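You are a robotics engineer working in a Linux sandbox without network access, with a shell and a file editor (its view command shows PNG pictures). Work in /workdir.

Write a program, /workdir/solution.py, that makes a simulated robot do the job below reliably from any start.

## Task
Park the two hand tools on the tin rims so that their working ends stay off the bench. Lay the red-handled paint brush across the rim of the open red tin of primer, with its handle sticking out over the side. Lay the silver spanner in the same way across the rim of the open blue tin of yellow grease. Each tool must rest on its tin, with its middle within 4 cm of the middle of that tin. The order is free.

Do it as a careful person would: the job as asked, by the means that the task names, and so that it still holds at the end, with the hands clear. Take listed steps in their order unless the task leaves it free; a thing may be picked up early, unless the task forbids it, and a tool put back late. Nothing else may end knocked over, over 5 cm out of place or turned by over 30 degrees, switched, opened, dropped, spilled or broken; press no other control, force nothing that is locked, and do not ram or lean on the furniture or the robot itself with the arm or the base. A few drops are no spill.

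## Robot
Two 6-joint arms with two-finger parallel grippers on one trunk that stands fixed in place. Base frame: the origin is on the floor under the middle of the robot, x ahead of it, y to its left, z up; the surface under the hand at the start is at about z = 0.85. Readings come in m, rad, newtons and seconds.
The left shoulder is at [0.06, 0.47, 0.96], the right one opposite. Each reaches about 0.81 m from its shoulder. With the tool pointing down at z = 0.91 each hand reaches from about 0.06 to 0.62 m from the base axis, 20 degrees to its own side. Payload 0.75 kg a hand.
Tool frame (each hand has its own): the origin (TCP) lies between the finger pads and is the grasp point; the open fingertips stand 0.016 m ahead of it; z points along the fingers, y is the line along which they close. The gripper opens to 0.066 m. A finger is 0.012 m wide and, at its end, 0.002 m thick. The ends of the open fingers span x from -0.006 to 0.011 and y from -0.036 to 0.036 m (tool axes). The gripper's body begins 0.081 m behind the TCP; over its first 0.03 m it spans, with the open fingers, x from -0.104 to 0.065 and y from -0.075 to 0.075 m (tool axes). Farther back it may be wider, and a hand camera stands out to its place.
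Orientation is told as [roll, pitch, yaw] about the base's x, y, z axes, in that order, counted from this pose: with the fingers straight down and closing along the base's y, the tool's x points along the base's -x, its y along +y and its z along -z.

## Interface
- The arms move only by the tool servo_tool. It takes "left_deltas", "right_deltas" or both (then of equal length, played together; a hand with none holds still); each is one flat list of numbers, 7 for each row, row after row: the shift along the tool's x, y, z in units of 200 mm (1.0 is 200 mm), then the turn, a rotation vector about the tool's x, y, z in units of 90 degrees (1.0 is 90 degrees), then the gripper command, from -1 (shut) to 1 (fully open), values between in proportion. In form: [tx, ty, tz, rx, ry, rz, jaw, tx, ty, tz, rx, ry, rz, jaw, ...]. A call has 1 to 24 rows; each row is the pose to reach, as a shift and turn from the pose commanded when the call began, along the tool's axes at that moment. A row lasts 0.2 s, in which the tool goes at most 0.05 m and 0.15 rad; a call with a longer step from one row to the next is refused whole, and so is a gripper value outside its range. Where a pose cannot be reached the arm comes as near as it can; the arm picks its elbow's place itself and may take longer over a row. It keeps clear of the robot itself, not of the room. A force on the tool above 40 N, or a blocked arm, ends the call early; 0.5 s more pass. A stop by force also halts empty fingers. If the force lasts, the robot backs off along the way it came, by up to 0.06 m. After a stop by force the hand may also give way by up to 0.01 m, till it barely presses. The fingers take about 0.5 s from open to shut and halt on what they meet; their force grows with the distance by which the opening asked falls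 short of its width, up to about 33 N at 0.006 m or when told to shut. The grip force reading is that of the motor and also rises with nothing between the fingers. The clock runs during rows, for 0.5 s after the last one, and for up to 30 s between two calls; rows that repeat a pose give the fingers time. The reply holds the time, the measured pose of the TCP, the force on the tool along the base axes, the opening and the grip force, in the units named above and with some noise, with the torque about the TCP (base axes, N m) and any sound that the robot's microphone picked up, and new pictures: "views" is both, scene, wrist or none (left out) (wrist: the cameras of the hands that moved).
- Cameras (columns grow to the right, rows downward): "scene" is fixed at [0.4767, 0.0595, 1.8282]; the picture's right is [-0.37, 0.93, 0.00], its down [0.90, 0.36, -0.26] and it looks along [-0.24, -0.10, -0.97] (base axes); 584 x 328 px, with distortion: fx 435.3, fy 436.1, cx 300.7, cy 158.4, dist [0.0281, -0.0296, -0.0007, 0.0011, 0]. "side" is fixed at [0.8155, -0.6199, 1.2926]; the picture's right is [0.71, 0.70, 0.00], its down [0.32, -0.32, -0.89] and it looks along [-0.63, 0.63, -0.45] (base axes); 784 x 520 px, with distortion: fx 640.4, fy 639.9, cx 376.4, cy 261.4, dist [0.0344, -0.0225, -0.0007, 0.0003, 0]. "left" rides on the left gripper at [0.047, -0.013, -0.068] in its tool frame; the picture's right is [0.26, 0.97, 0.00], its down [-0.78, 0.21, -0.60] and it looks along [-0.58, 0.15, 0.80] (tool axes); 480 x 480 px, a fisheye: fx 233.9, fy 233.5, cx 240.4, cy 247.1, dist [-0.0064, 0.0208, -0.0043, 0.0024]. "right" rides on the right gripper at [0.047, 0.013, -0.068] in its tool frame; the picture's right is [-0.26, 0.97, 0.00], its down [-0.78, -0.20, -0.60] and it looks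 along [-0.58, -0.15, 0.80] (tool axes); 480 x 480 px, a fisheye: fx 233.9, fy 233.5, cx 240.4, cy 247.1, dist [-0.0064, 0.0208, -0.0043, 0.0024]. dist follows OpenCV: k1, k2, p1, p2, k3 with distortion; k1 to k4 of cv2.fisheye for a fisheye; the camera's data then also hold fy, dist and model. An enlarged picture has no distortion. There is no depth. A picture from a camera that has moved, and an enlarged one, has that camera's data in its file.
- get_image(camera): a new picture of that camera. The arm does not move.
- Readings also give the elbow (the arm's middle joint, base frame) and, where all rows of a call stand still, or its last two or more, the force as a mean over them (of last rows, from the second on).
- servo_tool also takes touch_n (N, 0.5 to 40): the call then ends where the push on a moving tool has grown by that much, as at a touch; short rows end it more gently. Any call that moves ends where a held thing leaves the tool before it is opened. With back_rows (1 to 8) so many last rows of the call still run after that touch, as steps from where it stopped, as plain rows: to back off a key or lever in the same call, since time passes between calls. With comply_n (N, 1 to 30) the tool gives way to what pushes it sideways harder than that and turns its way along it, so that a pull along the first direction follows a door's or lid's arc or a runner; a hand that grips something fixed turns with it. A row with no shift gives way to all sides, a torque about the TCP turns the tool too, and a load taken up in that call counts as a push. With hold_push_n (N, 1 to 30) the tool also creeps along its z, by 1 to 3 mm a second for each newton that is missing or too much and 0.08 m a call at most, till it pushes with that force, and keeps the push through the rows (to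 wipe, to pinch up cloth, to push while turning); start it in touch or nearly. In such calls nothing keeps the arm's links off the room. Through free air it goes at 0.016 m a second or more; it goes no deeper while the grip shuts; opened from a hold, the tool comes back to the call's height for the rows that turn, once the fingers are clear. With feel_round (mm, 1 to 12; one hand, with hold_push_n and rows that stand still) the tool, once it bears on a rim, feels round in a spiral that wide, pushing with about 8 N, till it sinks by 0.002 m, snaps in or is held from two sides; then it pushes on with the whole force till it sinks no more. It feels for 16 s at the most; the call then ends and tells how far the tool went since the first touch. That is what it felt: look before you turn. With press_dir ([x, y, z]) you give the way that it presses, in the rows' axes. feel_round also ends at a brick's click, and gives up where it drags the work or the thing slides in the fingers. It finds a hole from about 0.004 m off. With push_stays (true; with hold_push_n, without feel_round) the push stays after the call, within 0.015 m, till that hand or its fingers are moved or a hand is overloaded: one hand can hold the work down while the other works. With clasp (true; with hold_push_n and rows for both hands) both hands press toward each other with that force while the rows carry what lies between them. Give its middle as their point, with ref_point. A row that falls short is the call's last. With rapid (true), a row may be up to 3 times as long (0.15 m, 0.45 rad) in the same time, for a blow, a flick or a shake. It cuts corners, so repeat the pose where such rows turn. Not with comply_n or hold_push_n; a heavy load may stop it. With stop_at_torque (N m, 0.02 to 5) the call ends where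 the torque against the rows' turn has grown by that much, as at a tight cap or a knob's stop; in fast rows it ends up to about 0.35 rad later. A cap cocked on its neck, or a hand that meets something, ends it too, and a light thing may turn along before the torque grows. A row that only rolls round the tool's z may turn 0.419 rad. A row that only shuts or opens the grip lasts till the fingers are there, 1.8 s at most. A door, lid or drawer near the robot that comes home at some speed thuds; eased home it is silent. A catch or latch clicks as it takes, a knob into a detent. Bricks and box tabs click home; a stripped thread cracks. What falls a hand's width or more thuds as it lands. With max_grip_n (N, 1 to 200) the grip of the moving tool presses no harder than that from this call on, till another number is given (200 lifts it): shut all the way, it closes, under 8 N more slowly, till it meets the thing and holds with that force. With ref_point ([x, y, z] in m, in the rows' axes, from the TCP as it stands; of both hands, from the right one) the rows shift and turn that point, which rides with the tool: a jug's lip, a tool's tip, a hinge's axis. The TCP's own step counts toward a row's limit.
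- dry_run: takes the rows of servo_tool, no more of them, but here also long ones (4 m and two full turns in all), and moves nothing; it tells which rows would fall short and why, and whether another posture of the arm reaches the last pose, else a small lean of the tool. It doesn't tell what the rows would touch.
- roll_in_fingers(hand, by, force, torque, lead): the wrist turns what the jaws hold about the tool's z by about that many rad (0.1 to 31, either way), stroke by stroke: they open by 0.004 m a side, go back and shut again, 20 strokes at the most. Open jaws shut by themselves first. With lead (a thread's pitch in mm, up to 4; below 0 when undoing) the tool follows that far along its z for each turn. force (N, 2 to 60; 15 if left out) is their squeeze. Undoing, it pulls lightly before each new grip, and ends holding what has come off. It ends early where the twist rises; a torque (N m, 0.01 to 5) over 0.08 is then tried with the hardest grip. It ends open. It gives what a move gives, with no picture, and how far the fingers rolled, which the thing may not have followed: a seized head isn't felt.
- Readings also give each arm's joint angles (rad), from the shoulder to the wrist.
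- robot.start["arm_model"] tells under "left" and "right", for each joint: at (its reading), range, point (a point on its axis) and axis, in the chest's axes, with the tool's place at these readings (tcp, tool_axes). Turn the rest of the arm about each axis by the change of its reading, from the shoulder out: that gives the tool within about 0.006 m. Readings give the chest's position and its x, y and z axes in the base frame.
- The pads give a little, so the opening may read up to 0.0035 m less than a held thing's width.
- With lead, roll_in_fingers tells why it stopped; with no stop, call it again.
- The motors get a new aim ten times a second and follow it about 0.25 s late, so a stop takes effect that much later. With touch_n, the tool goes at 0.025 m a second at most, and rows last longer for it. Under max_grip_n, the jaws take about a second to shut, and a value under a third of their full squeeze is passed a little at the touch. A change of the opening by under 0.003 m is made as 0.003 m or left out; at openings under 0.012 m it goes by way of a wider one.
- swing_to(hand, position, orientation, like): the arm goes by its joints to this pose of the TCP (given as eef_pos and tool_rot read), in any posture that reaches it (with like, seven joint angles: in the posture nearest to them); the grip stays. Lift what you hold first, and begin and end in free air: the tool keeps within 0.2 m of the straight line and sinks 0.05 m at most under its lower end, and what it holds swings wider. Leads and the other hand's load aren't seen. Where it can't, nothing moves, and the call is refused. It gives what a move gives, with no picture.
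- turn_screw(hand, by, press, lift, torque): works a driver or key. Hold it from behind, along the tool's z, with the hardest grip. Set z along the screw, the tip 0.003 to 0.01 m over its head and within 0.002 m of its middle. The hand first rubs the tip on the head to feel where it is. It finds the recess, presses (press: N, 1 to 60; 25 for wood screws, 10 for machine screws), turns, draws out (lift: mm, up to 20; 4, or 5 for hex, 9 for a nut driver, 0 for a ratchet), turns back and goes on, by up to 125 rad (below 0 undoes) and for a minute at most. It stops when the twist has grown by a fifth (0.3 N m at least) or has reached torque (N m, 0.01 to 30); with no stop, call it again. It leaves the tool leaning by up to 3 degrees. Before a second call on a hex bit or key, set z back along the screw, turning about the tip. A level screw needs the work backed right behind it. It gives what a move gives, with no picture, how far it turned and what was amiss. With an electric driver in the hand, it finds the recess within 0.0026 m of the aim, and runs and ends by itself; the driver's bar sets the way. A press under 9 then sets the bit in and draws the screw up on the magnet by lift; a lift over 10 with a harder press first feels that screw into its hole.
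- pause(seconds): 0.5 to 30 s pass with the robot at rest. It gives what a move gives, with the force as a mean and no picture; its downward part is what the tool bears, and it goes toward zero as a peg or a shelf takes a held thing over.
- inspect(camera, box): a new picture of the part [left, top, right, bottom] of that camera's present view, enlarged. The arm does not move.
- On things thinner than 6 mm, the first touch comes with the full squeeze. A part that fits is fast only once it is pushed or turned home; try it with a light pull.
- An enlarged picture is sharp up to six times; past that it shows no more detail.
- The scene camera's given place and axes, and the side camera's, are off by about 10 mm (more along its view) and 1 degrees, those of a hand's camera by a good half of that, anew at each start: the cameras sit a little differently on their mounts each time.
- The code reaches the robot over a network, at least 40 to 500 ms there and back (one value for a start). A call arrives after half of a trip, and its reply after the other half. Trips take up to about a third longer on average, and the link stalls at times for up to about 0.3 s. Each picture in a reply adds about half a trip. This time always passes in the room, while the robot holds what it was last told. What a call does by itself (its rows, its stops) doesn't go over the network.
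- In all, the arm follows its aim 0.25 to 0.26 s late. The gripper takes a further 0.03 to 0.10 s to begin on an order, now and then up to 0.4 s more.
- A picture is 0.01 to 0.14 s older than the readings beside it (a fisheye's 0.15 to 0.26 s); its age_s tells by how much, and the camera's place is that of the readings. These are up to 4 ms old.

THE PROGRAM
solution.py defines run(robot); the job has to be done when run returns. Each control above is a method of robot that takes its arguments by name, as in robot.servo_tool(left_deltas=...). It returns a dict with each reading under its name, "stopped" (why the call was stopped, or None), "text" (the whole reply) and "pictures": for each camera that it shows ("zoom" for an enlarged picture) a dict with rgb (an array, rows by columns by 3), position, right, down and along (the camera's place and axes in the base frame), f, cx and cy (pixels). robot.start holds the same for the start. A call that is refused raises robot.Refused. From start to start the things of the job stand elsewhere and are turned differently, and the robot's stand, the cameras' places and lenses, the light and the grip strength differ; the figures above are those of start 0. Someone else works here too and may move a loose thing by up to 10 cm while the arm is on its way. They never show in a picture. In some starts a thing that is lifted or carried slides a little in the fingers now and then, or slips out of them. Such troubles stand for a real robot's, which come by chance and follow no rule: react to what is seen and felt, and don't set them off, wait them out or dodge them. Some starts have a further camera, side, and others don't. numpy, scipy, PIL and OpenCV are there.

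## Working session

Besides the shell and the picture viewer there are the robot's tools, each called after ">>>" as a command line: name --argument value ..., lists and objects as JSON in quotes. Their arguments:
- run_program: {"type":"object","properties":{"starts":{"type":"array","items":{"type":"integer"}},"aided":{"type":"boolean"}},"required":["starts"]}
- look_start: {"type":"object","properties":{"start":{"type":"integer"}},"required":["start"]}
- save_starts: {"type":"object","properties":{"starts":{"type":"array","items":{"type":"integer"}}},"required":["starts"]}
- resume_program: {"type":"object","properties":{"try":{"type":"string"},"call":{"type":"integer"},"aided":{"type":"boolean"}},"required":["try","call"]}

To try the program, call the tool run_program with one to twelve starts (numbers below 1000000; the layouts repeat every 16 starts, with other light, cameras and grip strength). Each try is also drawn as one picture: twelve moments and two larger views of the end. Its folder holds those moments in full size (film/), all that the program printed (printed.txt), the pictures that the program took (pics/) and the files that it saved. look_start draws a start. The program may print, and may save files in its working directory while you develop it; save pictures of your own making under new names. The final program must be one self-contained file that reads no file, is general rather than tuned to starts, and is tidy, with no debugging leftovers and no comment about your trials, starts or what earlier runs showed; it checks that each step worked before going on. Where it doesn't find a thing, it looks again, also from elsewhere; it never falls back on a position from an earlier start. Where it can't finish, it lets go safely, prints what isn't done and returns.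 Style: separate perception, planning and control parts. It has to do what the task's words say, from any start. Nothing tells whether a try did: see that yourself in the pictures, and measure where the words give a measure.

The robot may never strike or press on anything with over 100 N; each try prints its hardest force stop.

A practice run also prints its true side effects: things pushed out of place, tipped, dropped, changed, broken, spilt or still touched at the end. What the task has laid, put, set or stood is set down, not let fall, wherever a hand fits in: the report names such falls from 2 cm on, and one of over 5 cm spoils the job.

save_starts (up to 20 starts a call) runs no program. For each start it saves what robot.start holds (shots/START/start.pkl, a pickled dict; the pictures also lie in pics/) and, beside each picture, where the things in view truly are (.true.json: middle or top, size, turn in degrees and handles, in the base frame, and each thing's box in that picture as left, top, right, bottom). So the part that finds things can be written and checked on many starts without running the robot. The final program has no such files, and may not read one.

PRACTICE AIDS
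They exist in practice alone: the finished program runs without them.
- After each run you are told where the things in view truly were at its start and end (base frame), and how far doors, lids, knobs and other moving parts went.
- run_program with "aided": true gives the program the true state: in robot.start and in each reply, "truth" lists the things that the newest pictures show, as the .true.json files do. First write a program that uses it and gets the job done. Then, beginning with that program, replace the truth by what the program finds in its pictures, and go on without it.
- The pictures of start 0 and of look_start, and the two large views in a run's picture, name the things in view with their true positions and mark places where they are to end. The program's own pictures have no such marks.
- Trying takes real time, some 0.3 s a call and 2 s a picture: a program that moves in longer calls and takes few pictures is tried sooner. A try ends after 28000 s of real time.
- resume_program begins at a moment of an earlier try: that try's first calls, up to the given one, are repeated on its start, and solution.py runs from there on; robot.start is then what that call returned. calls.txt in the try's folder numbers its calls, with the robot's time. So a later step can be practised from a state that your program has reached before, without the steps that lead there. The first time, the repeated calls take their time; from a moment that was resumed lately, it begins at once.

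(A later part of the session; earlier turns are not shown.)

View /workdir/dev/v.png

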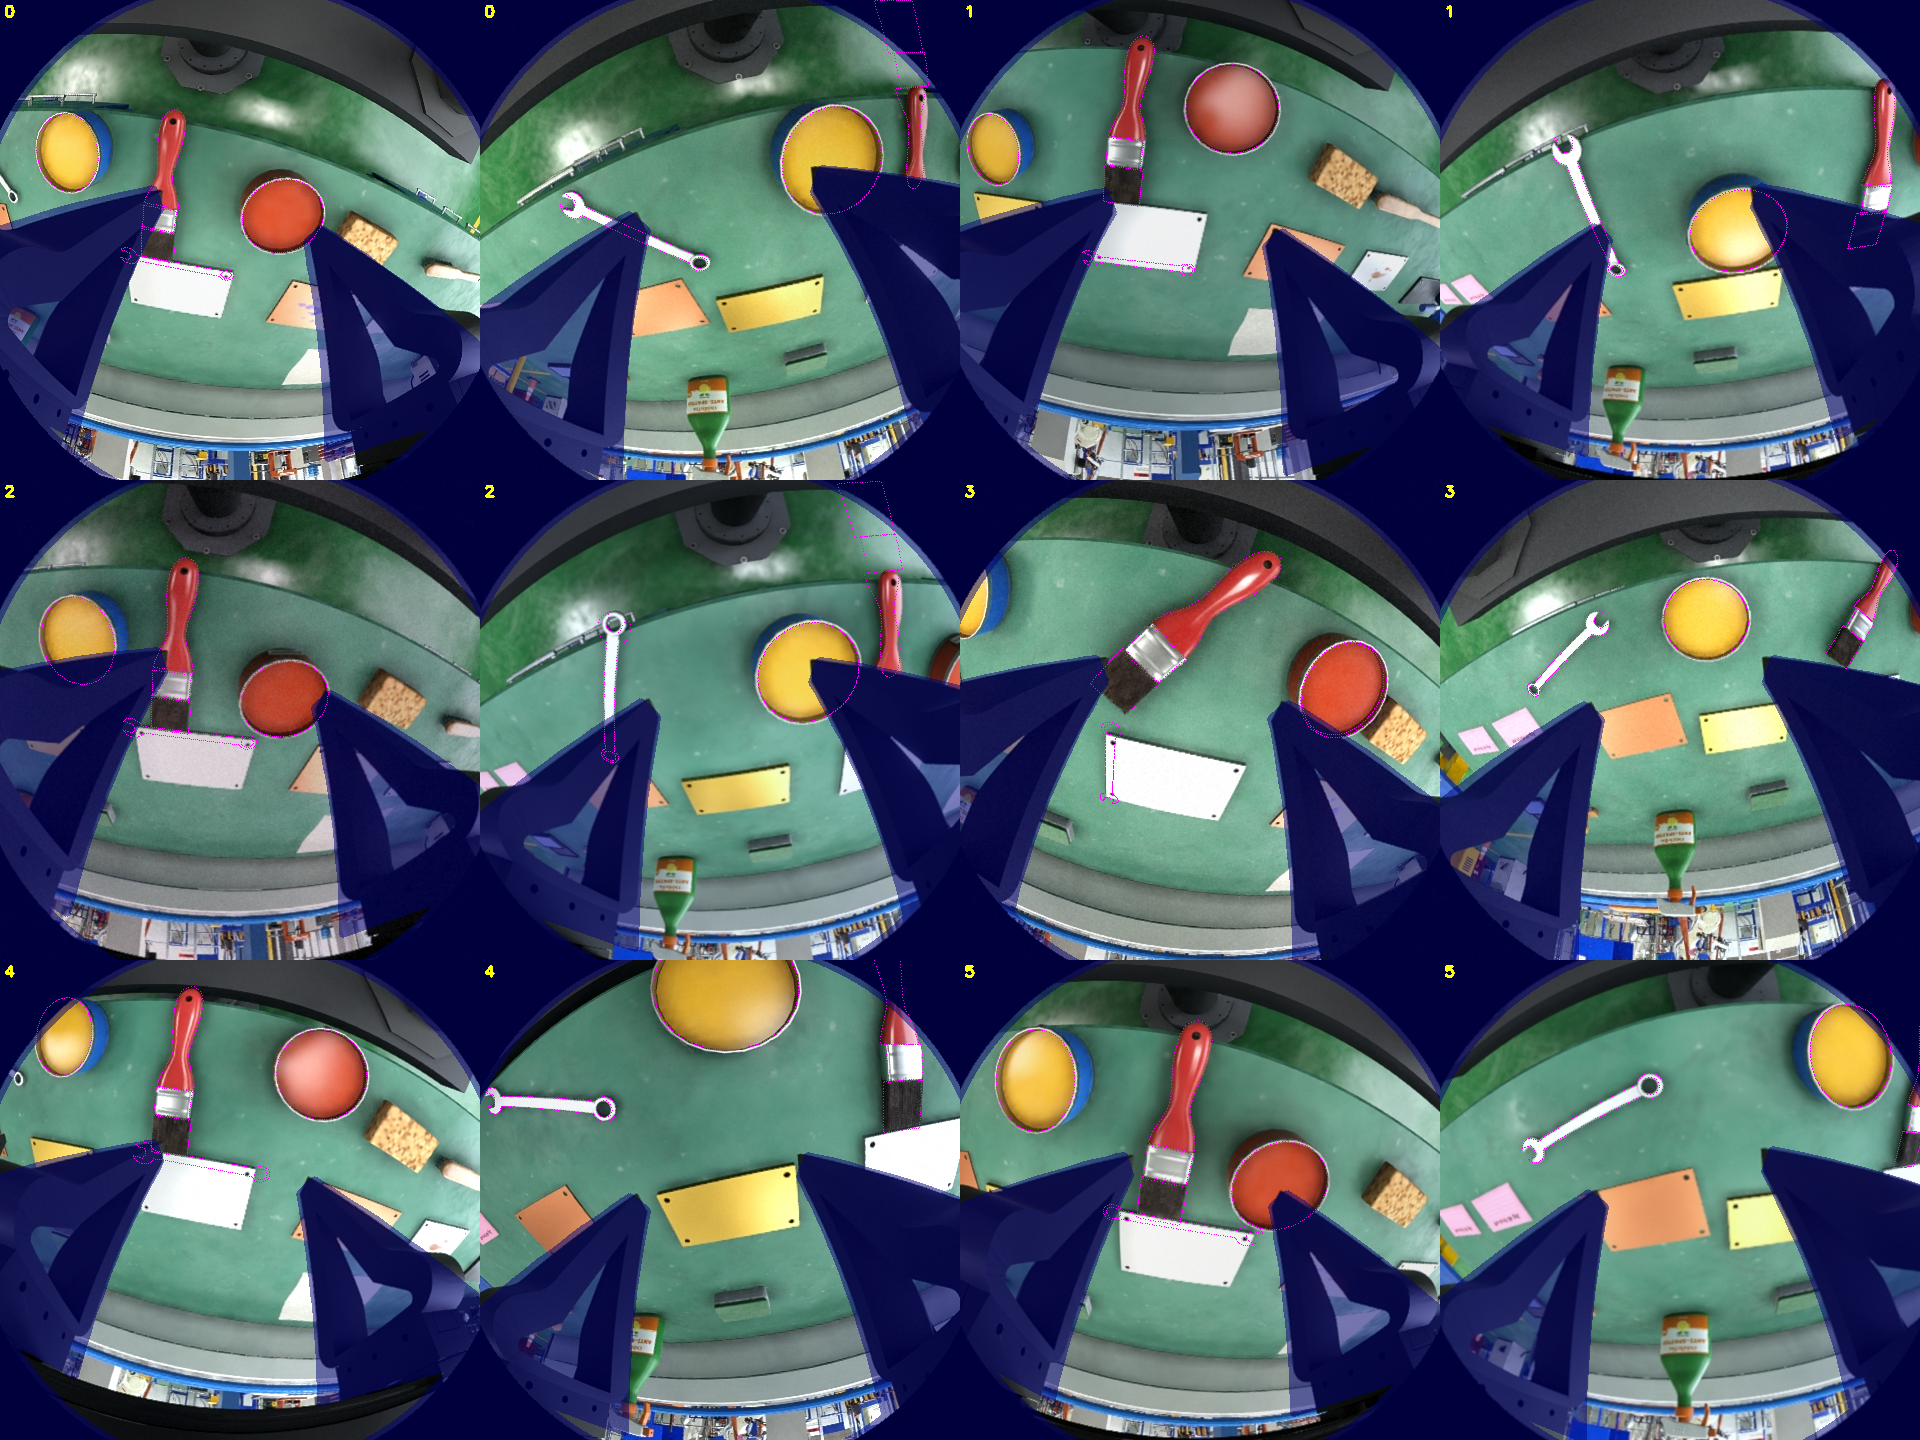

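```bash
cd /workdir && cat build.sh && wc -l src/*.py && cat src/a_head.py src/b_perception.py
```

```text
#!/bin/sh
cd /workdir
cat src/a_head.py src/b_perception.py src/c_planning.py src/d_control.py > solution.py
[ "$1" = final ] || cat src/z_debug.py >> solution.py
python3 -c "import ast;ast.parse(open('/workdir/solution.py').read())"
   64 src/a_head.py
  308 src/b_perception.py
  170 src/c_planning.py
  231 src/d_control.py
   58 src/z_debug.py
  831 total
"""Park the paint brush and the spanner across the rims of their tins.

Perception fits outline models of the things to the pictures, planning picks an
arm and the hand's attitude, and control steers by the hand's own camera, which
is calibrated on the fingers, and feels for the bench and the rim.
"""
from copy import copy
from dataclasses import dataclass
from itertools import product

import cv2
import numpy as np
from scipy.ndimage import map_coordinates
from scipy.optimize import least_squares
from scipy.spatial.transform import Rotation

BENCH_Z = 0.85
TIN_RADIUS = 0.0555
TIN_HEIGHT = 0.040
TIP_AHEAD = 0.016           # fingertips beyond the TCP
FULL_OPENING = 0.066
FINGERS_DOWN = np.diag([-1.0, 1.0, -1.0])
UP = np.array([0.0, 0.0, 1.0])


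def turn(axes, angles):
    return Rotation.from_euler(axes, angles).as_matrix()


def wrap(angle):
    return (angle + np.pi) % (2 * np.pi) - np.pi


def ramp(values, zero, one):
    return np.clip((values - zero) / (one - zero), 0.0, 1.0)


@dataclass
class Pose:
    """A place and an attitude in the base frame."""
    p: np.ndarray
    R: np.ndarray

    def __call__(self, points):
        return self.p + np.asarray(points) @ self.R.T

    def __matmul__(self, other):
        return Pose(self(other.p), self.R @ other.R)

    def inverse(self):
        return Pose(-self.R.T @ self.p, self.R.T)

    def shifted(self, by):
        return Pose(self.p + by, self.R)

    @property
    def heading(self):
        return np.arctan2(self.R[1, 0], self.R[0, 0])

    @property
    def slope(self):
        return np.arcsin(np.clip(self.R[2, 0], -1, 1))


# ---------------------------------------------------------------- perception

SURE = 0.6                  # support from which a sighting is believed


@dataclass
class Patch:
    """A flat, evenly coloured part of a thing; outlines run anticlockwise, holes clockwise."""
    colour: str
    z: float
    weight: float
    outlines: list


class Shape:
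    """What a thing looks like from above, in its own frame (x along a tool)."""

    def __init__(self, name, patches, rest_z, half_length, is_round=False):
        self.name, self.patches = name, patches
        self.rest_z, self.half_length, self.is_round = rest_z, half_length, is_round
        points, tangents, colours = [], [], []
        for patch in patches:
            for outline in patch.outlines:
                ring = np.vstack([outline, outline[:1]])
                run = np.r_[0, np.cumsum(np.linalg.norm(np.diff(ring, axis=0), axis=1))]
                at = np.arange(0.001, run[-1], 0.003)
                here, ahead = (np.c_[np.interp(s, run, ring[:, 0]), np.interp(s, run, ring[:, 1]),
                                     np.full(len(s), patch.z)] for s in (at, at + 0.0005))
                points.append(here)
                tangents.append(ahead - here)
                colours += [patch.colour] * len(at)
        self.points, self.tangents = np.vstack(points), np.vstack(tangents)
        self.outward = np.cross(self.tangents, UP)
        self.colours = np.array(colours)

    def templates(self, heading, scale, cell):
        """For each colour, a kernel that is positive on the patch and negative round it."""
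        half = int(np.ceil((self.half_length + 0.02) * scale / cell))
        spin = turn("z", heading)[:2, :2] * scale / cell
        reach = np.ones((2 * int(round(0.008 / cell)) + 1,) * 2, np.uint8)
        for patch in self.patches:
            inside = np.zeros((2 * half + 1,) * 2, np.uint8)
            cv2.fillPoly(inside, [np.int32((o @ spin.T + half) * 16) for o in patch.outlines], 1, shift=4)
            around = cv2.dilate(inside, reach) - inside
            yield patch.colour, np.float32(patch.weight * (inside / inside.sum() - around / around.sum()))


def arc(x, radius, start, stop):
    angles = np.radians(np.linspace(start, stop, 30, endpoint=False))
    return np.c_[x + radius * np.cos(angles), radius * np.sin(angles)]


def mirrored(profile):
    """The outline of a symmetric part from its (x, half width) pairs."""
    side = np.array(profile, float)
    return np.vstack([side * [1, -1], side[::-1]])


def brush_shape():
    handle = mirrored([(-110, 1), (-107, 7), (-102, 11.3), (-94, 14.3), (-80, 15.5), (-65, 14.6), (-50, 12.3),
                       (-35, 10.3), (-28, 10.1), (-20, 11.3), (-10, 15.4), (0, 19.8), (9, 22.6), (15.8, 24)])
    ferrule = mirrored([(15.8, 22.5), (53, 22.5)])
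    bristles = mirrored([(53, 25.5), (109, 26)])
    return Shape("paint brush", [Patch("red", 0.001, 0.55, [handle / 1000]),
                                 Patch("metal", 0.008, 0.25, [ferrule / 1000]),
                                 Patch("dark", 0.003, 0.20, [bristles / 1000])], 0.0085, 0.110)


def spanner_shape():
    jaw = [(98.5, -11.5), (82, -7), (81, 2), (86, 8.5), (101, 6.5)]
    body = np.vstack([arc(-88, 13, 29, 335), arc(84.5, 17.4, 201, 320), jaw, arc(84.5, 17.4, 30, 163)])
    return Shape("spanner", [Patch("metal", 0.003, 1.0, [body / 1000, arc(-88, 9, 360, 0) / 1000])],
                 0.004, 0.101)


def tin_shape(name, colour):
    """A tin is known by the inner edge of its rim; its frame lies in the rim's middle."""
    return Shape(name, [Patch(colour, 0.0, 1.0, [arc(0, 0.0525, 0, 360)])], TIN_HEIGHT, TIN_RADIUS, True)


BRUSH, SPANNER = brush_shape(), spanner_shape()
PRIMER, GREASE = tin_shape("primer tin", "red"), tin_shape("grease tin", "yellow")


def finger_edges(side, opening, lengths):
    """The outer and the inner silhouette edge of a finger, at these lengths from its tip (tool frame)."""
    back = np.asarray(lengths)[:, None]
    outer = [0.0057, opening / 2 + 0.004, TIP_AHEAD] + back * [0.229, 0.357, -1]
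    inner = [-0.0031, opening / 2, TIP_AHEAD] + back * [-0.349, 0.093, -1]
    return outer * [1, side, 1], inner * [1, side, 1]


class View:
    """A picture with its camera model and soft maps of the colours that matter."""

    def __init__(self, picture, hand=None, opening=FULL_OPENING, mount_error=np.zeros(3)):
        self.lens = picture
        self.rgb = cv2.GaussianBlur(np.float32(picture["rgb"]), (0, 0), 0.6)
        axes = np.array([picture["right"], picture["down"], picture["along"]]).T
        self.camera = Pose(np.array(picture["position"]), Rotation.from_matrix(axes).as_matrix())
        self.hand = hand
        self.seen = np.ones(self.rgb.shape[:2], np.uint8)
        if hand is not None:
            self.camera = self.camera.shifted(hand.R @ mount_error)
            self._hide_fingers(opening)
        self.maps = self._colour_maps()

    def project(self, points):
        lens = self.lens
        x, y, z = np.moveaxis((points - self.camera.p) @ self.camera.R, -1, 0)
        k = lens["dist"]
        if lens["model"] == "fisheye":
            r = np.hypot(x, y) + 1e-12
            a = np.arctan2(r, z)
            gain = a * (1 + k[0] * a**2 + k[1] * a**4 + k[2] * a**6 + k[3] * a**8) / r
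        else:
            z = np.maximum(z, 1e-3)
            r2 = np.minimum((x * x + y * y) / z**2, 1.5)
            gain = (1 + k[0] * r2 + k[1] * r2**2 + k[4] * r2**3) / z
        return np.stack([lens["cx"] + lens["f"] * gain * x, lens["cy"] + lens["fy"] * gain * y], -1)

    def _hide_fingers(self, opening):
        rows, cols = np.indices(self.seen.shape)
        self.seen[np.hypot(cols - self.lens["cx"], rows - self.lens["cy"]) > 1.12 * self.lens["f"]] = 0
        for side in (-1, 1):
            outer, inner = finger_edges(side, opening, np.linspace(0, 0.085, 18))
            flank = np.linspace(outer[-1], inner[-1] + [0, side * 0.08, 0], 8)
            outline = np.int32(self.project(self.hand(np.vstack([outer, flank, inner[::-1]]))))
            cv2.fillPoly(self.seen, [outline], 0)
            cv2.polylines(self.seen, [outline], True, 0, 5)

    def without(self, shape, pose):
        """The same view with the part that this thing covers left out."""
        other = copy(self)
        other.seen = self.seen.copy()
        for patch in shape.patches:
            own = shape.colours == patch.colour
            outline = np.int32(self.project(pose(shape.points[own] + shape.outward[own] * 6)))
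            cv2.fillPoly(other.seen, [outline], 0)
        return other

    def _colour_maps(self):
        """Colours are judged against the green of the bench, which takes out light and cast."""
        r, g, b = np.moveaxis(self.rgb, -1, 0)
        value = self.rgb.max(2)
        redness, yellowness = (r - g) / (r + g + 20), (g - b) / (g + b + 20)
        bench = np.float32((redness < -0.07) & (abs(yellowness - 0.07) < 0.08) & (value > 70) & (self.seen > 0))
        size = self.seen.shape[::-1]

        def of_bench(channel, default):
            usual = np.median(channel[bench > 0]) if bench.sum() > 200 else default
            total, share = (cv2.resize(cv2.GaussianBlur(cv2.resize(m, (60, 60), interpolation=cv2.INTER_AREA),
                                                        (0, 0), 3), size) for m in (channel * bench, bench))
            return (total + 0.05 * usual) / (share + 0.05)

        green = np.maximum(redness / of_bench(redness, -0.2), 0)
        light = value / of_bench(value, 150)
        plain = ramp(green, 0.7, 0.2)
        hue = (g - b) / np.maximum(r - b, 10)
        return {
            "red": ramp(redness, 0.03, 0.22) * ramp(hue, 0.55, 0.42),
            "yellow": ramp(yellowness, 0.07, 0.25) * ramp(redness, -0.04, 0.02) * ramp(hue, 0.35, 0.48),
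            "metal": plain * ramp(redness, 0.12, 0.05) * ramp(abs(yellowness), 0.16, 0.07) * ramp(light, 0.4, 0.7),
            "dark": ramp(light, 0.75, 0.45) * ramp(abs(redness - 0.05), 0.25, 0.15),
            "clutter": np.maximum(plain * ramp(light, 0.4, 0.7), ramp(yellowness, -0.05, -0.15)),
        }

    def sample(self, image, pixels):
        return map_coordinates(image, [pixels[..., 1], pixels[..., 0]], order=1, output=np.float32)

    def normals(self, points, tangents, outward):
        """Pixels of outline points, and the outline's outward normals in the picture."""
        pixels = self.project(points)
        along = self.project(points + tangents) - pixels
        normals = np.c_[-along[:, 1], along[:, 0]] / (np.linalg.norm(along, axis=1)[:, None] + 1e-9)
        return pixels, normals * np.sign(((self.project(points + outward) - pixels) * normals).sum(1))[:, None]

    def find_edges(self, image, pixels, normals, reach):
        """How far along each normal the map falls most steeply, and by how much."""
        steps = np.arange(-reach - 2, reach + 2.01, 0.5)
        line = pixels[:, None] + steps[:, None] * normals[:, None]
        profile, seen = self.sample(image, line), self.sample(self.seen, line) > 0.99
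        fall = (profile[:, :-8] - profile[:, 8:] + profile[:, 2:-6] - profile[:, 6:-2]) / 2
        fall *= seen[:, :-8] & seen[:, 8:]
        steps = steps[4:-4]
        best = (fall * (1 - 0.4 * (steps / reach) ** 2)).argmax(1)
        peak = np.maximum(fall, 0) ** 2 * (abs(steps - steps[best][:, None]) <= 2) + 1e-9
        return (peak * steps).sum(1) / peak.sum(1), np.maximum(fall[np.arange(len(best)), best], 0)


@dataclass
class Sighting:
    pose: Pose
    support: float          # share of the outline in view that the picture bears out
    in_view: float          # share of the outline in view


def calibrate_mount(picture, hand, opening):
    """How far the hand's camera sits from its told place (tool frame), or None; found from the fingers."""
    view = View(picture)
    dark = ramp(view.rgb.max(2), 130, 50)
    points, tangents, outward = [], [], []
    for side in (-1, 1):
        outer, inner = finger_edges(side, opening, np.linspace(0.001, 0.03, 16))
        tip = [0, side * opening / 2, TIP_AHEAD] + np.linspace(-0.002, 0.0045, 8)[:, None] * [1, 0, 0]
        for edge, out in ((outer, [1, side, 0]), (inner, [-1, -side, 0]), (tip, [0, -side, 1])):
            points.append(edge)
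            tangents.append(np.tile(edge[1] - edge[0], (len(edge), 1)))
            outward.append(np.tile(out, (len(edge), 1)) * 1e-3)
    points, tangents, outward = np.vstack(points), np.vstack(tangents) @ hand.R.T, np.vstack(outward) @ hand.R.T

    def outline(error):
        return view.normals(hand(points - error), tangents, outward)

    def contrast(error):
        pixels, normals = outline(error)
        return (view.sample(dark, pixels - 4 * normals) - view.sample(dark, pixels + 4 * normals)).mean()

    across = np.arange(-0.016, 0.0161, 0.002)
    error = np.array(max(product(across, across, np.arange(-0.027, 0.028, 0.003)), key=contrast))
    for reach in (6, 4, 2):
        pixels, normals = outline(error)
        offset, strength = view.find_edges(dark, pixels, normals, reach)
        error = least_squares(lambda e: strength * (((outline(e)[0] - pixels) * normals).sum(1) - offset),
                              error, loss="soft_l1", x_scale=0.001).x
    return error if np.mean((strength > 0.3) & (abs(offset) < 1.5)) > 0.6 else None


def fit_outline(view, shape, pose, expected, height_slack=0.015, slope_slack=0.07):
    """Refine a pose on the picture's edges; height and tilt are drawn towards the expected pose."""
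    per_metre = view.lens["f"] / np.linalg.norm(pose.p - view.camera.p)
    for reach_m in (0.012, 0.008, 0.005, 0.003, 0.002, 0.002):
        reach = max(2.0, round(reach_m * per_metre))
        pixels, normals = view.normals(pose(shape.points), shape.tangents @ pose.R.T, shape.outward @ pose.R.T)
        offset, strength = np.zeros(len(pixels)), np.zeros(len(pixels))
        for patch in shape.patches:
            own = shape.colours == patch.colour
            offset[own], strength[own] = view.find_edges(view.maps[patch.colour], pixels[own], normals[own], reach)
        weight = ramp(strength, 0.1, 0.5) * np.where(shape.colours == "dark", 0.25, 0.5)
        spread = max(1.0, reach / 3)

        def moved(x, pose=pose):
            return Pose(pose.p + x[:3], Rotation.from_rotvec(x[3:6]).as_matrix() @ pose.R)

        def residuals(x):
            new = moved(x)
            miss = (((view.project(new(shape.points)) - pixels) * normals).sum(1) + x[6] - offset) / spread
            lean = new.R.T @ expected.R[:, 2]
            return np.r_[weight * miss / (1 + miss**2) ** 0.375, lean[0] / slope_slack, lean[1] / 0.06,
                         (new.p[2] - expected.p[2]) / height_slack, x[:3] / 0.05, x[5] / 0.3,
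                         x[6] / (0.01 if shape.is_round else 0.7)]

        pose = moved(least_squares(residuals, np.zeros(7), x_scale=[0.002] * 3 + [0.02] * 3 + [1], max_nfev=12).x)
    in_view = view.sample(view.seen, pixels) > 0.99
    agrees = (strength > 0.25) & (abs(offset) < max(1.3, 0.0012 * per_metre)) & in_view
    return Sighting(pose, agrees.sum() / max(in_view.sum(), 1), in_view.mean())


def match_templates(view, shape, z, low, high, count=4):
    """Likely level poses at height z within the rectangle low..high, from a view laid flat."""
    cell = 0.003
    margin = shape.half_length + 0.02
    xs, ys = (np.arange(a - margin, b + margin, cell) for a, b in zip(low, high))
    grid = np.stack([*np.meshgrid(xs, ys), np.full((len(ys), len(xs)), z)], -1)
    pixels = np.float32(view.project(grid))
    flat = {patch.colour: cv2.remap(np.float32(view.maps[patch.colour] * view.seen), pixels, None, cv2.INTER_LINEAR)
            for patch in shape.patches}
    headings = [0.0] if shape.is_round else np.radians(np.arange(0, 360, 5))
    choices = list(product(headings, (0.9, 1.0, 1.1)))
    best, chosen = np.full(grid.shape[:2], -1.0), np.zeros(grid.shape[:2], int)
    for index, (heading, scale) in enumerate(choices):
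        score = sum(cv2.filter2D(flat[colour], -1, kernel, borderType=cv2.BORDER_CONSTANT)
                    for colour, kernel in shape.templates(heading, scale, cell))
        chosen[score > best] = index
        best = np.maximum(best, score)
    best[((grid[..., :2] < low) | (grid[..., :2] > high)).any(-1)] = -1
    for _ in range(count):
        peak = np.unravel_index(best.argmax(), best.shape)
        if best[peak] < 0.2:
            return
        heading, scale = choices[chosen[peak]]
        place = view.camera.p + (grid[peak] - view.camera.p) / (1.0 if view.hand is None else scale)
        for flip in ([0.0] if shape.is_round else [0.0, np.pi]):
            yield Pose(place, turn("z", heading + flip))
        best[np.linalg.norm(grid - grid[peak], axis=-1) < 0.03] = -1


def best_of(sightings, least_in_view):
    sure = [s for s in sightings if s.in_view > least_in_view and s.support > SURE]
    return max(sure, key=lambda s: s.support * min(s.in_view, 0.8) ** 0.5, default=None)


def locate(view, shape, z, low, high, least_in_view=0.55):
    """The best sighting of a thing near height z within the rectangle low..high, or None."""
    level = Pose(np.array([0, 0, z]), np.eye(3))
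    return best_of([fit_outline(view, shape, pose, level) for pose in match_templates(view, shape, z, low, high)],
                   least_in_view)


def follow(view, shape, last, least_in_view=0.3):
    """Find a thing again close to where it was last seen, or None."""
    direct = best_of([fit_outline(view, shape, last, last)], least_in_view)
    if direct and direct.support > 0.75:
        return direct
    starts = match_templates(view, shape, last.p[2], last.p[:2] - 0.05, last.p[:2] + 0.05, count=2)
    return best_of([fit_outline(view, shape, pose, last) for pose in [last, *starts]], least_in_view)
```

```bash
cd /workdir && cat src/c_planning.py src/d_control.py src/z_debug.py
```

```text
# ------------------------------------------------------------------ planning

TIP = np.array([0.001, 0.0, TIP_AHEAD])     # between the fingertips, in the tool frame
CARRY_GAP = 0.022                           # under a carried tool, above the rims
HOVER_GAP = 0.10                            # under the fingertips at the first close look


@dataclass
class Job:
    tool: Shape
    tin: Shape
    holds: tuple        # places to pinch, the best first: (x along the tool, its width there)
    opening: float      # how much wider than the tool the fingers come down


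JOBS = (Job(BRUSH, PRIMER, ((-0.030, 0.020), (-0.045, 0.024)), 0.024),
        Job(SPANNER, GREASE, ((0.003, 0.013), (0.02, 0.013), (-0.015, 0.013), (0.035, 0.013), (-0.03, 0.013)), 0.021))


def attitude(yaw, pitch=0.0, roll=0.0):
    return turn("xyz", [roll, pitch, yaw]) @ FINGERS_DOWN


def angles_of(R):
    """Yaw, pitch and roll of a hand's attitude."""
    return Rotation.from_matrix(R @ FINGERS_DOWN).as_euler("xyz")[::-1]


def hand_at(tip, R):
    return Pose(tip - R @ TIP, R)


class Reach:
    """The geometry of one arm, as far as choosing poses needs it."""

    def __init__(self, model, chest):
        points = np.array(model["point"]) + chest
        self.shoulder = points[1]
        self.full = np.linalg.norm(points[3] - points[1]) + np.linalg.norm(points[5] - points[3])
        self.hand_length = np.linalg.norm(model["tcp"] + chest - points[5])

    def wrist(self, hand):
        return hand([0, 0, -self.hand_length]) - self.shoulder

    def spare(self, hand):
        """How much farther the arm could stretch."""
        return self.full - np.linalg.norm(self.wrist(hand))

    def bearing(self, hand):
        x, y, _ = self.wrist(hand)
        return np.arctan2(y, x)

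    def twist(self, hand):
        """The turn of the last joint from its middle."""
        return wrap(angles_of(hand.R)[0] - self.bearing(hand))

    def nearest(self, hand, spare=0.008):
        """The pose itself, or drawn in towards the shoulder until it is in reach."""
        wrist = self.wrist(hand)
        radius = np.hypot(*wrist[:2])
        most = np.sqrt(max((self.full - spare) ** 2 - wrist[2] ** 2, 0.01))
        return hand.shifted(-max(0.0, radius - most) / radius * wrist * [1, 1, 0])

    def strain(self, hand):
        """A cost that grows towards the limits of the arm and is infinite beyond them."""
        spare, twist = self.spare(hand), abs(self.twist(hand))
        if spare < 0.012 or twist > 2.75 or np.hypot(*self.wrist(hand)[:2]) < 0.16:
            return np.inf
        return 3 * (max(0.0, 0.05 - spare) / 0.03) ** 2 + 0.1 * twist + 3 * max(0.0, twist - 2.3)


@dataclass
class Grasp:
    """How a hand takes a tool."""
    side: str
    x: float
    width: float
    opening: float
    flip: float         # 0 or pi between the tool's heading and the hand's yaw
    pitch: float
    roll: float

    def hand(self, shape, tool, gap=0.0):
        """The hand's pose with the fingertips this far above the tool's underside."""
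        return hand_at(tool([self.x, 0, -shape.rest_z]) + gap * UP,
                       attitude(tool.heading + self.flip, self.pitch, self.roll))


def axis_points(shape, pose):
    return pose(np.linspace(-1, 1, 13)[:, None] * [shape.half_length, 0, 0])[:, :2]


def crowding(job, laid, scene, reaches):
    """A cost for laying the tool where it comes near the other things or the arms' bases."""
    own = axis_points(job.tool, laid)
    others = [(reach.shoulder[None, :2], 0.16) for reach in reaches.values()]
    for shape, pose in scene.items():
        if shape not in (job.tool, job.tin):
            others.append((pose.p[None, :2], 0.19) if shape.is_round else (axis_points(shape, pose), 0.08))
    return sum((max(0.0, room - np.linalg.norm(own[:, None] - points, axis=2).min()) / 0.03) ** 2
               for points, room in others)


def finger_trouble(job, grasp, scene, view):
    """A cost for what stands or lies where the fingers come down."""
    tool, cost = scene[job.tool], 0.0
    out = np.linspace(grasp.width / 2 + 0.006, grasp.opening / 2 + 0.006, 4)
    spots = tool([[grasp.x + dx, side * y, -job.tool.rest_z]
                  for dx in (-0.006, 0, 0.006) for side in (-1, 1) for y in out])
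    if view is not None:
        cost += 12 * view.sample(view.maps["clutter"], view.project(spots)).mean()
    for shape, pose in scene.items():
        if shape.is_round:
            depth = np.clip(pose.p[2] - spots[:, 2].min(), 0, TIN_HEIGHT)
            to_wall = abs(np.linalg.norm(spots[:, :2] - pose.p[:2], axis=1) - TIN_RADIUS).min()
            cost += (max(0.0, 0.004 + 0.36 * depth - to_wall) / 0.006) ** 2
    return cost


def laid_pose(job, tin, heading):
    return Pose(tin.p + job.tool.rest_z * UP, turn("z", heading))


def best_lay(job, reach, in_hand, twist, scene, reaches):
    """The best heading to lay a held tool in, with its cost."""
    options = []
    for heading in np.radians(np.arange(0, 360, 10)):
        laid = laid_pose(job, scene[job.tin], heading)
        hand = laid.shifted(CARRY_GAP * UP) @ in_hand.inverse()
        cost = reach.strain(hand)
        if np.isfinite(cost):
            cost += 0.25 * abs(reach.twist(hand) - twist) + crowding(job, laid, scene, reaches)
        options.append((cost, heading))
    return min(options)


def plan_grasp(job, scene, reaches, view=None, sides=("left", "right")):
    """The cheapest grasp from which the same hand can go on to the tin, or None."""
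    tool, options = scene[job.tool], []
    for side, (rank, (x, width)), flip, pitch, roll in product(
            sides, enumerate(job.holds), (0.0, np.pi), np.radians([0, -12, 12, -22, 22, -32, 32]),
            np.radians([0, -9, 9])):
        grasp = Grasp(side, x, width, width + job.opening, flip, pitch, roll)
        hand = grasp.hand(job.tool, tool, 0.04)
        cost = reaches[side].strain(hand) + 0.5 * rank + 1.5 * abs(pitch) + 8 * pitch**2 + 15 * abs(roll)
        if np.isfinite(cost):
            options.append((cost + finger_trouble(job, grasp, scene, view), grasp, hand))
    best, chosen = np.inf, None
    for cost, grasp, hand in sorted(options, key=lambda option: option[0]):
        if cost >= best:
            break
        reach = reaches[grasp.side]
        in_hand = grasp.hand(job.tool, tool).inverse() @ tool
        cost += best_lay(job, reach, in_hand, reach.twist(hand), scene, reaches)[0]
        if cost < best:
            best, chosen = cost, grasp
    return chosen


def lie_of(job, tool, tin):
    """A tool's middle from the tin's: along the tool, across it, and its underside above the rim."""
    along, across, _ = turn("z", -tool.heading) @ (tool.p - tin.p)
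    return along, across, tin.R[:, 2] @ (tool.p - tin.p) - job.tool.rest_z


def is_parked(job, tool, tin):
    along, across, above = lie_of(job, tool, tin)
    return np.hypot(along, across) < 0.028 and abs(across) < 0.022 and abs(above) < 0.018 and abs(tool.slope) < 0.2


# ------------------------------------------------------------------- control

BENCH_AREA = (np.array([0.15, -0.70]), np.array([0.62, 0.70]))


class Setback(Exception):
    """A step did not turn out as planned."""


class Arm:
    """One arm: it keeps the commanded pose, the latest readings and its camera's calibration."""

    def __init__(self, robot, side):
        self.robot, self.side = robot, side
        self.outward = 1 if side == "left" else -1
        self.reach = Reach(robot.start["arm_model"][side], np.array(robot.start["chest position"]))
        self.mount_errors = []
        self.jaw = 1.0
        self._read(robot.start)
        self.commanded = self.pose
        self.calibrate(robot.start["pictures"][side])

    def _read(self, reply):
        self.pose = Pose(np.array(reply[f"{self.side}_eef_pos"]), attitude(*reply[f"{self.side}_tool_rot"][::-1]))
        self.width = reply[f"{self.side}_width"]

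    def _play(self, poses):
        origin = self.commanded.inverse()
        rows = []
        for pose in poses:
            step = origin @ pose
            rows += [*(step.p / 0.2), *(Rotation.from_matrix(step.R).as_rotvec() / (np.pi / 2)), self.jaw]
        reply = self.robot.servo_tool(**{f"{self.side}_deltas": [float(value) for value in rows]})
        self._read(reply)
        self.commanded = self.pose if reply["stopped"] else poses[-1]
        if reply["stopped"]:
            raise Setback(f"the {self.side} arm {reply['stopped']}")

    def move(self, goal, step=0.035, turn_step=0.13):
        """Command a straight move, turning the way round that the last joint allows."""
        start, goal = self.commanded, self.reach.nearest(goal)
        first, last = angles_of(start.R), angles_of(goal.R)
        first[0], last[0] = (self.reach.bearing(pose) + self.reach.twist(pose) for pose in (start, goal))
        if abs(wrap(last[0] - first[0])) < 0.35:
            last[0] = first[0] + wrap(last[0] - first[0])
        count = int(max(np.linalg.norm(goal.p - start.p) / step, np.linalg.norm(last - first) / turn_step)) + 1
        poses = [Pose(start.p + share * (goal.p - start.p), attitude(*(first + share * (last - first))))
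                 for share in np.arange(1, count + 1) / count] + [goal]
        for index in range(0, len(poses), 22):
            self._play(poses[index:index + 22])

    def steer(self, goal, step=0.02):
        """Move by what the readings lack of the goal, which takes out the arm's sag and friction."""
        self.move(Pose(self.commanded.p + goal.p - self.pose.p, goal.R), step, 0.1)

    def rise_to(self, tip_z):
        """Go straight up until the fingertips are at least this high."""
        for _ in range(3):
            lack = tip_z - self.pose(TIP)[2]
            if lack < 0.004:
                break
            self.move(self.commanded.shifted((lack + 0.003) * UP), 0.015)

    def feel_down(self, gap, beyond):
        """Sink towards a surface about gap below; True once the arm hangs back, as it does on touch."""
        floor = self.pose.p[2] - gap - beyond
        lag = self.pose.p[2] - self.commanded.p[2]
        for _ in range(int((gap + beyond) / 0.003) + 5):
            self.move(self.commanded.shifted(-0.003 * UP))
            now = self.pose.p[2] - self.commanded.p[2]
            if self.pose.p[2] > floor + beyond + 0.006:
                lag = now
            elif now - lag > 0.0035:
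                return True
            if self.pose.p[2] <= floor:
                break
        return False

    def grip(self, opening):
        self.jaw = float(np.clip(2 * opening / FULL_OPENING - 1, -1, 1))
        self._play([self.commanded] * 3)

    def calibrate(self, picture):
        error = calibrate_mount(picture, self.pose, self.width)
        if error is not None:
            self.mount_errors.append(error)

    def look(self):
        picture = self.robot.get_image(camera=self.side)["pictures"][self.side]
        if len(self.mount_errors) < 3 and self.width > 0.06:
            self.calibrate(picture)
        error = np.median(self.mount_errors, axis=0) if self.mount_errors else np.zeros(3)
        return View(picture, self.pose, self.width, error)

    def go_to_lookout(self, x=0.30, y=0.24):
        self.move(Pose(np.array([x, self.outward * y, 1.15]), attitude(0.0, -0.26)))

    def stand_aside(self):
        self.move(Pose(np.array([0.30, self.outward * 0.42, 1.12]), attitude(0.0)))


class Worker:
    def __init__(self, robot):
        self.robot = robot
        self.arms = {side: Arm(robot, side) for side in ("left", "right")}
        self.reaches = {side: arm.reach for side, arm in self.arms.items()}
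        self.scene = {}

    def survey(self):
        found = {}
        for arm in self.arms.values():
            arm.go_to_lookout()
        for arm in self.arms.values():
            view = arm.look()
            for shape in (PRIMER, GREASE, BRUSH, SPANNER):
                seen = locate(view, shape, BENCH_Z + shape.rest_z, *BENCH_AREA)
                if seen:
                    distance = np.linalg.norm(seen.pose.p - view.camera.p)
                    if shape not in found or distance < found[shape][0]:
                        found[shape] = distance, seen.pose
        self.scene = {shape: pose for shape, (_, pose) in found.items()}

    def sight_tool(self, arm, job):
        view = arm.look()
        seen = follow(view, job.tool, self.scene[job.tool])
        if seen is None:
            raise Setback(f"the {job.tool.name} is no longer where it was")
        self.scene[job.tool] = seen.pose
        return view

    def pick(self, job):
        grasp = plan_grasp(job, self.scene, self.reaches)
        if grasp is None:
            raise Setback("no reach")
        arm = self.arms[grasp.side]
        for other in self.arms.values():
            if other is not arm:
                other.stand_aside()
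        arm.move(grasp.hand(job.tool, self.scene[job.tool], HOVER_GAP))
        view = self.sight_tool(arm, job)
        grasp = plan_grasp(job, self.scene, self.reaches, view, [grasp.side]) or grasp
        arm.grip(grasp.opening)
        arm.move(grasp.hand(job.tool, self.scene[job.tool], 0.075))
        self.sight_tool(arm, job)
        for gap in (0.04, 0.026, 0.023, 0.022):
            arm.steer(grasp.hand(job.tool, self.scene[job.tool], gap))
            self.sight_tool(arm, job)
            miss = grasp.hand(job.tool, self.scene[job.tool]).inverse()(arm.pose.p)
            off = self.scene[job.tool].inverse()(arm.pose(TIP)) - [grasp.x, 0, -job.tool.rest_z]
            if gap < 0.03 and abs(off[1]) < 0.003 and abs(off[0]) < 0.005:
                break
        arm.steer(grasp.hand(job.tool, self.scene[job.tool], 0.009), 0.008)
        gap = arm.pose(TIP)[2] - grasp.hand(job.tool, self.scene[job.tool])(TIP)[2]
        arm.feel_down(gap, 0.006)
        self.sight_tool(arm, job)
        arm.move(arm.commanded.shifted(0.005 * UP))
        arm.grip(0.0)
        if abs(arm.width - grasp.width) > 0.006:
            raise Setback("missed")
        view = arm.look()
        tip = arm.pose(TIP)
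        tool = self.scene[job.tool]
        tool = tool.shifted(tool.R[:, 1] * (tool.R[:, 1] @ (tip - tool.p)))
        seen = follow(view, job.tool, tool)
        self.in_hand = arm.pose.inverse() @ (seen.pose if seen else tool)
        self.level = Pose(np.zeros(3), turn("z", -tool.heading) @ tool.R)
        arm.rise_to(tip[2] + TIN_HEIGHT + CARRY_GAP)
        return arm

    def sight_load(self, arm, job):
        if arm.width < 0.007:
            raise Setback("lost")
        view = arm.look()
        seen = follow(view, job.tool, arm.pose @ self.in_hand)
        if seen:
            self.in_hand = arm.pose.inverse() @ seen.pose
        return view.without(job.tool, arm.pose @ self.in_hand)

    def place(self, arm, job):
        self.sight_load(arm, job)
        cost, heading = best_lay(job, arm.reach, self.in_hand, arm.reach.twist(arm.pose), self.scene, self.reaches)

        def goal(gap):
            return laid_pose(job, self.scene[job.tin], heading).shifted(gap * UP) @ self.level @ self.in_hand.inverse()

        def sight():
            seen = follow(self.sight_load(arm, job), job.tin, self.scene[job.tin], 0.22)
            if seen is None:
                raise Setback("tin lost")
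            self.scene[job.tin] = seen.pose
            return lie_of(job, arm.pose @ self.in_hand, seen.pose)

        over = goal(CARRY_GAP)
        over.p[2] += arm.pose(TIP)[2] - over(TIP)[2] + 0.006
        arm.move(over, 0.02, 0.1)
        sight()
        for gap in (0.022, 0.016, 0.014):
            arm.steer(goal(gap))
            along, across, above = sight()
            if np.hypot(along, across) < 0.007 and gap < 0.02:
                break
        arm.feel_down(above, 0.006)
        sight()
        arm.move(arm.commanded.shifted(0.005 * UP))
        arm.grip(arm.width + 0.026)
        self.scene[job.tool] = arm.pose @ self.in_hand
        arm.rise_to(arm.pose(TIP)[2] + 0.07)
        arm.grip(FULL_OPENING)
        view = self.sight_tool(arm, job)
        seen = follow(view.without(job.tool, self.scene[job.tool]), job.tin, self.scene[job.tin])
        if seen:
            self.scene[job.tin] = seen.pose
        print(job.tool.name, "parked:", is_parked(job, self.scene[job.tool], self.scene[job.tin]),
              np.round(lie_of(job, self.scene[job.tool], self.scene[job.tin]), 4))


def run(robot):
    worker = Worker(robot)
    worker.survey()
    for job in JOBS:
        try:
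            arm = worker.pick(job)
            worker.place(arm, job)
        except (Setback, KeyError) as setback:
            print("setback", repr(setback))
            for arm in worker.arms.values():
                arm.grip(FULL_OPENING)
                arm.rise_to(1.0)
    for arm in worker.arms.values():
        arm.go_to_lookout()
        arm.look()


# ---- dev only
import pickle, time, traceback
np.set_printoptions(precision=1, suppress=True, linewidth=220)
_NAMES={'paint brush':'paint brush','spanner':'seventeen millimetre spanner','primer tin':'open primer tin','grease tin':'open grease tin'}
class _Proxy:
    def __init__(s,robot):
        s._r=robot;s.start=robot.start;s.Refused=robot.Refused;s.n=0;s.log=[];s.truth={};s.fits=[]
        s._note('start',{},robot.start)
    def _note(s,name,kw,r):
        for t in r.get('truth',[]) or []: s.truth[t['name']]=t
        for c,p in r.get('pictures',{}).items(): p['tag']='%03d_%s'%(s.n,c)
        s.log.append((s.n,name,kw,{k:v for k,v in r.items() if k not in('pictures','text')}))
    def __getattr__(s,name):
        def call(**kw):
            r=getattr(s._r,name)(**kw);s.n+=1;s._note(name,kw,r);return r
        return call
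_P=None
_play0=Arm._play
def _play(self,poses):
    try: _play0(self,poses)
    finally:
        r=_P.log[-1][3];g=poses[-1]
        print(' #%d t%.0f %s n%d cmd'%(_P.n,r['time'],self.side[0],len(poses)),g.p*1000,np.degrees(angles_of(g.R)).round().astype(int),'lag',(self.pose.p-g.p)*1000,'F',np.array(r[self.side+'_ft_force']).round().astype(int),'w%.1f'%(self.width*1000),r['stopped'] or '',r.get('sound',''))
Arm._play=_play
def _report(kind,view,shape,s):
    t=_P.truth.get(_NAMES[shape.name]);line='   %s %s %s: '%(view.lens.get('tag'),kind,shape.name)
    _P.fits.append((view.lens.get('tag'),shape.name,None if s is None else (s.pose.p,s.pose.R,s.support,s.in_view),view.camera.p,None if view.hand is None else (view.hand.p,view.hand.R),t))
    if s is None: print(line,'none');return
    line+='p %s h%.0f slope%.1f up%s s%.2f v%.2f'%(s.pose.p*1000,np.degrees(s.pose.heading),np.degrees(s.pose.slope),np.degrees(s.pose.R[:2,2]),s.support,s.in_view)
    if view.hand is not None: line+=' tip@%s'%((s.pose.inverse()(view.hand(TIP))+[0,0,0 if shape.is_round else shape.rest_z])*1000)
    if t: line+=' | true %s y%.0f t%.0f'%(np.array(t['centre'])*1000,t['yaw'],t.get('tilt',0))
    print(line)
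def _wrap(name):
    f=globals()[name]
    def g(view,shape,*a,**k):
        s=f(view,shape,*a,**k);_report(name,view,shape,s);return s
    globals()[name]=g
for _n in('locate','follow','find_anywhere','refit_in_hand'):
    if _n in globals(): _wrap(_n)
def _show(name):
    f=globals()[name]
    def g(*a,**k):
        t0=time.time();s=f(*a,**k);print('   ',name,s*1000 if isinstance(s,np.ndarray) else s,'%.1fs'%(time.time()-t0));return s
    globals()[name]=g
_show('plan_grasp');_show('calibrate_mount')
_fd=Arm.feel_down
def _feel(self,*a,**k):
    r=_fd(self,*a,**k);print('    felt',r,a);return r
Arm.feel_down=_feel
_run=run
def run(robot):
    global _P
    _P=_Proxy(robot)
    try: _run(_P)
    finally:
        pickle.dump((_P.log,_P.fits),open('log.pkl','wb'))
```

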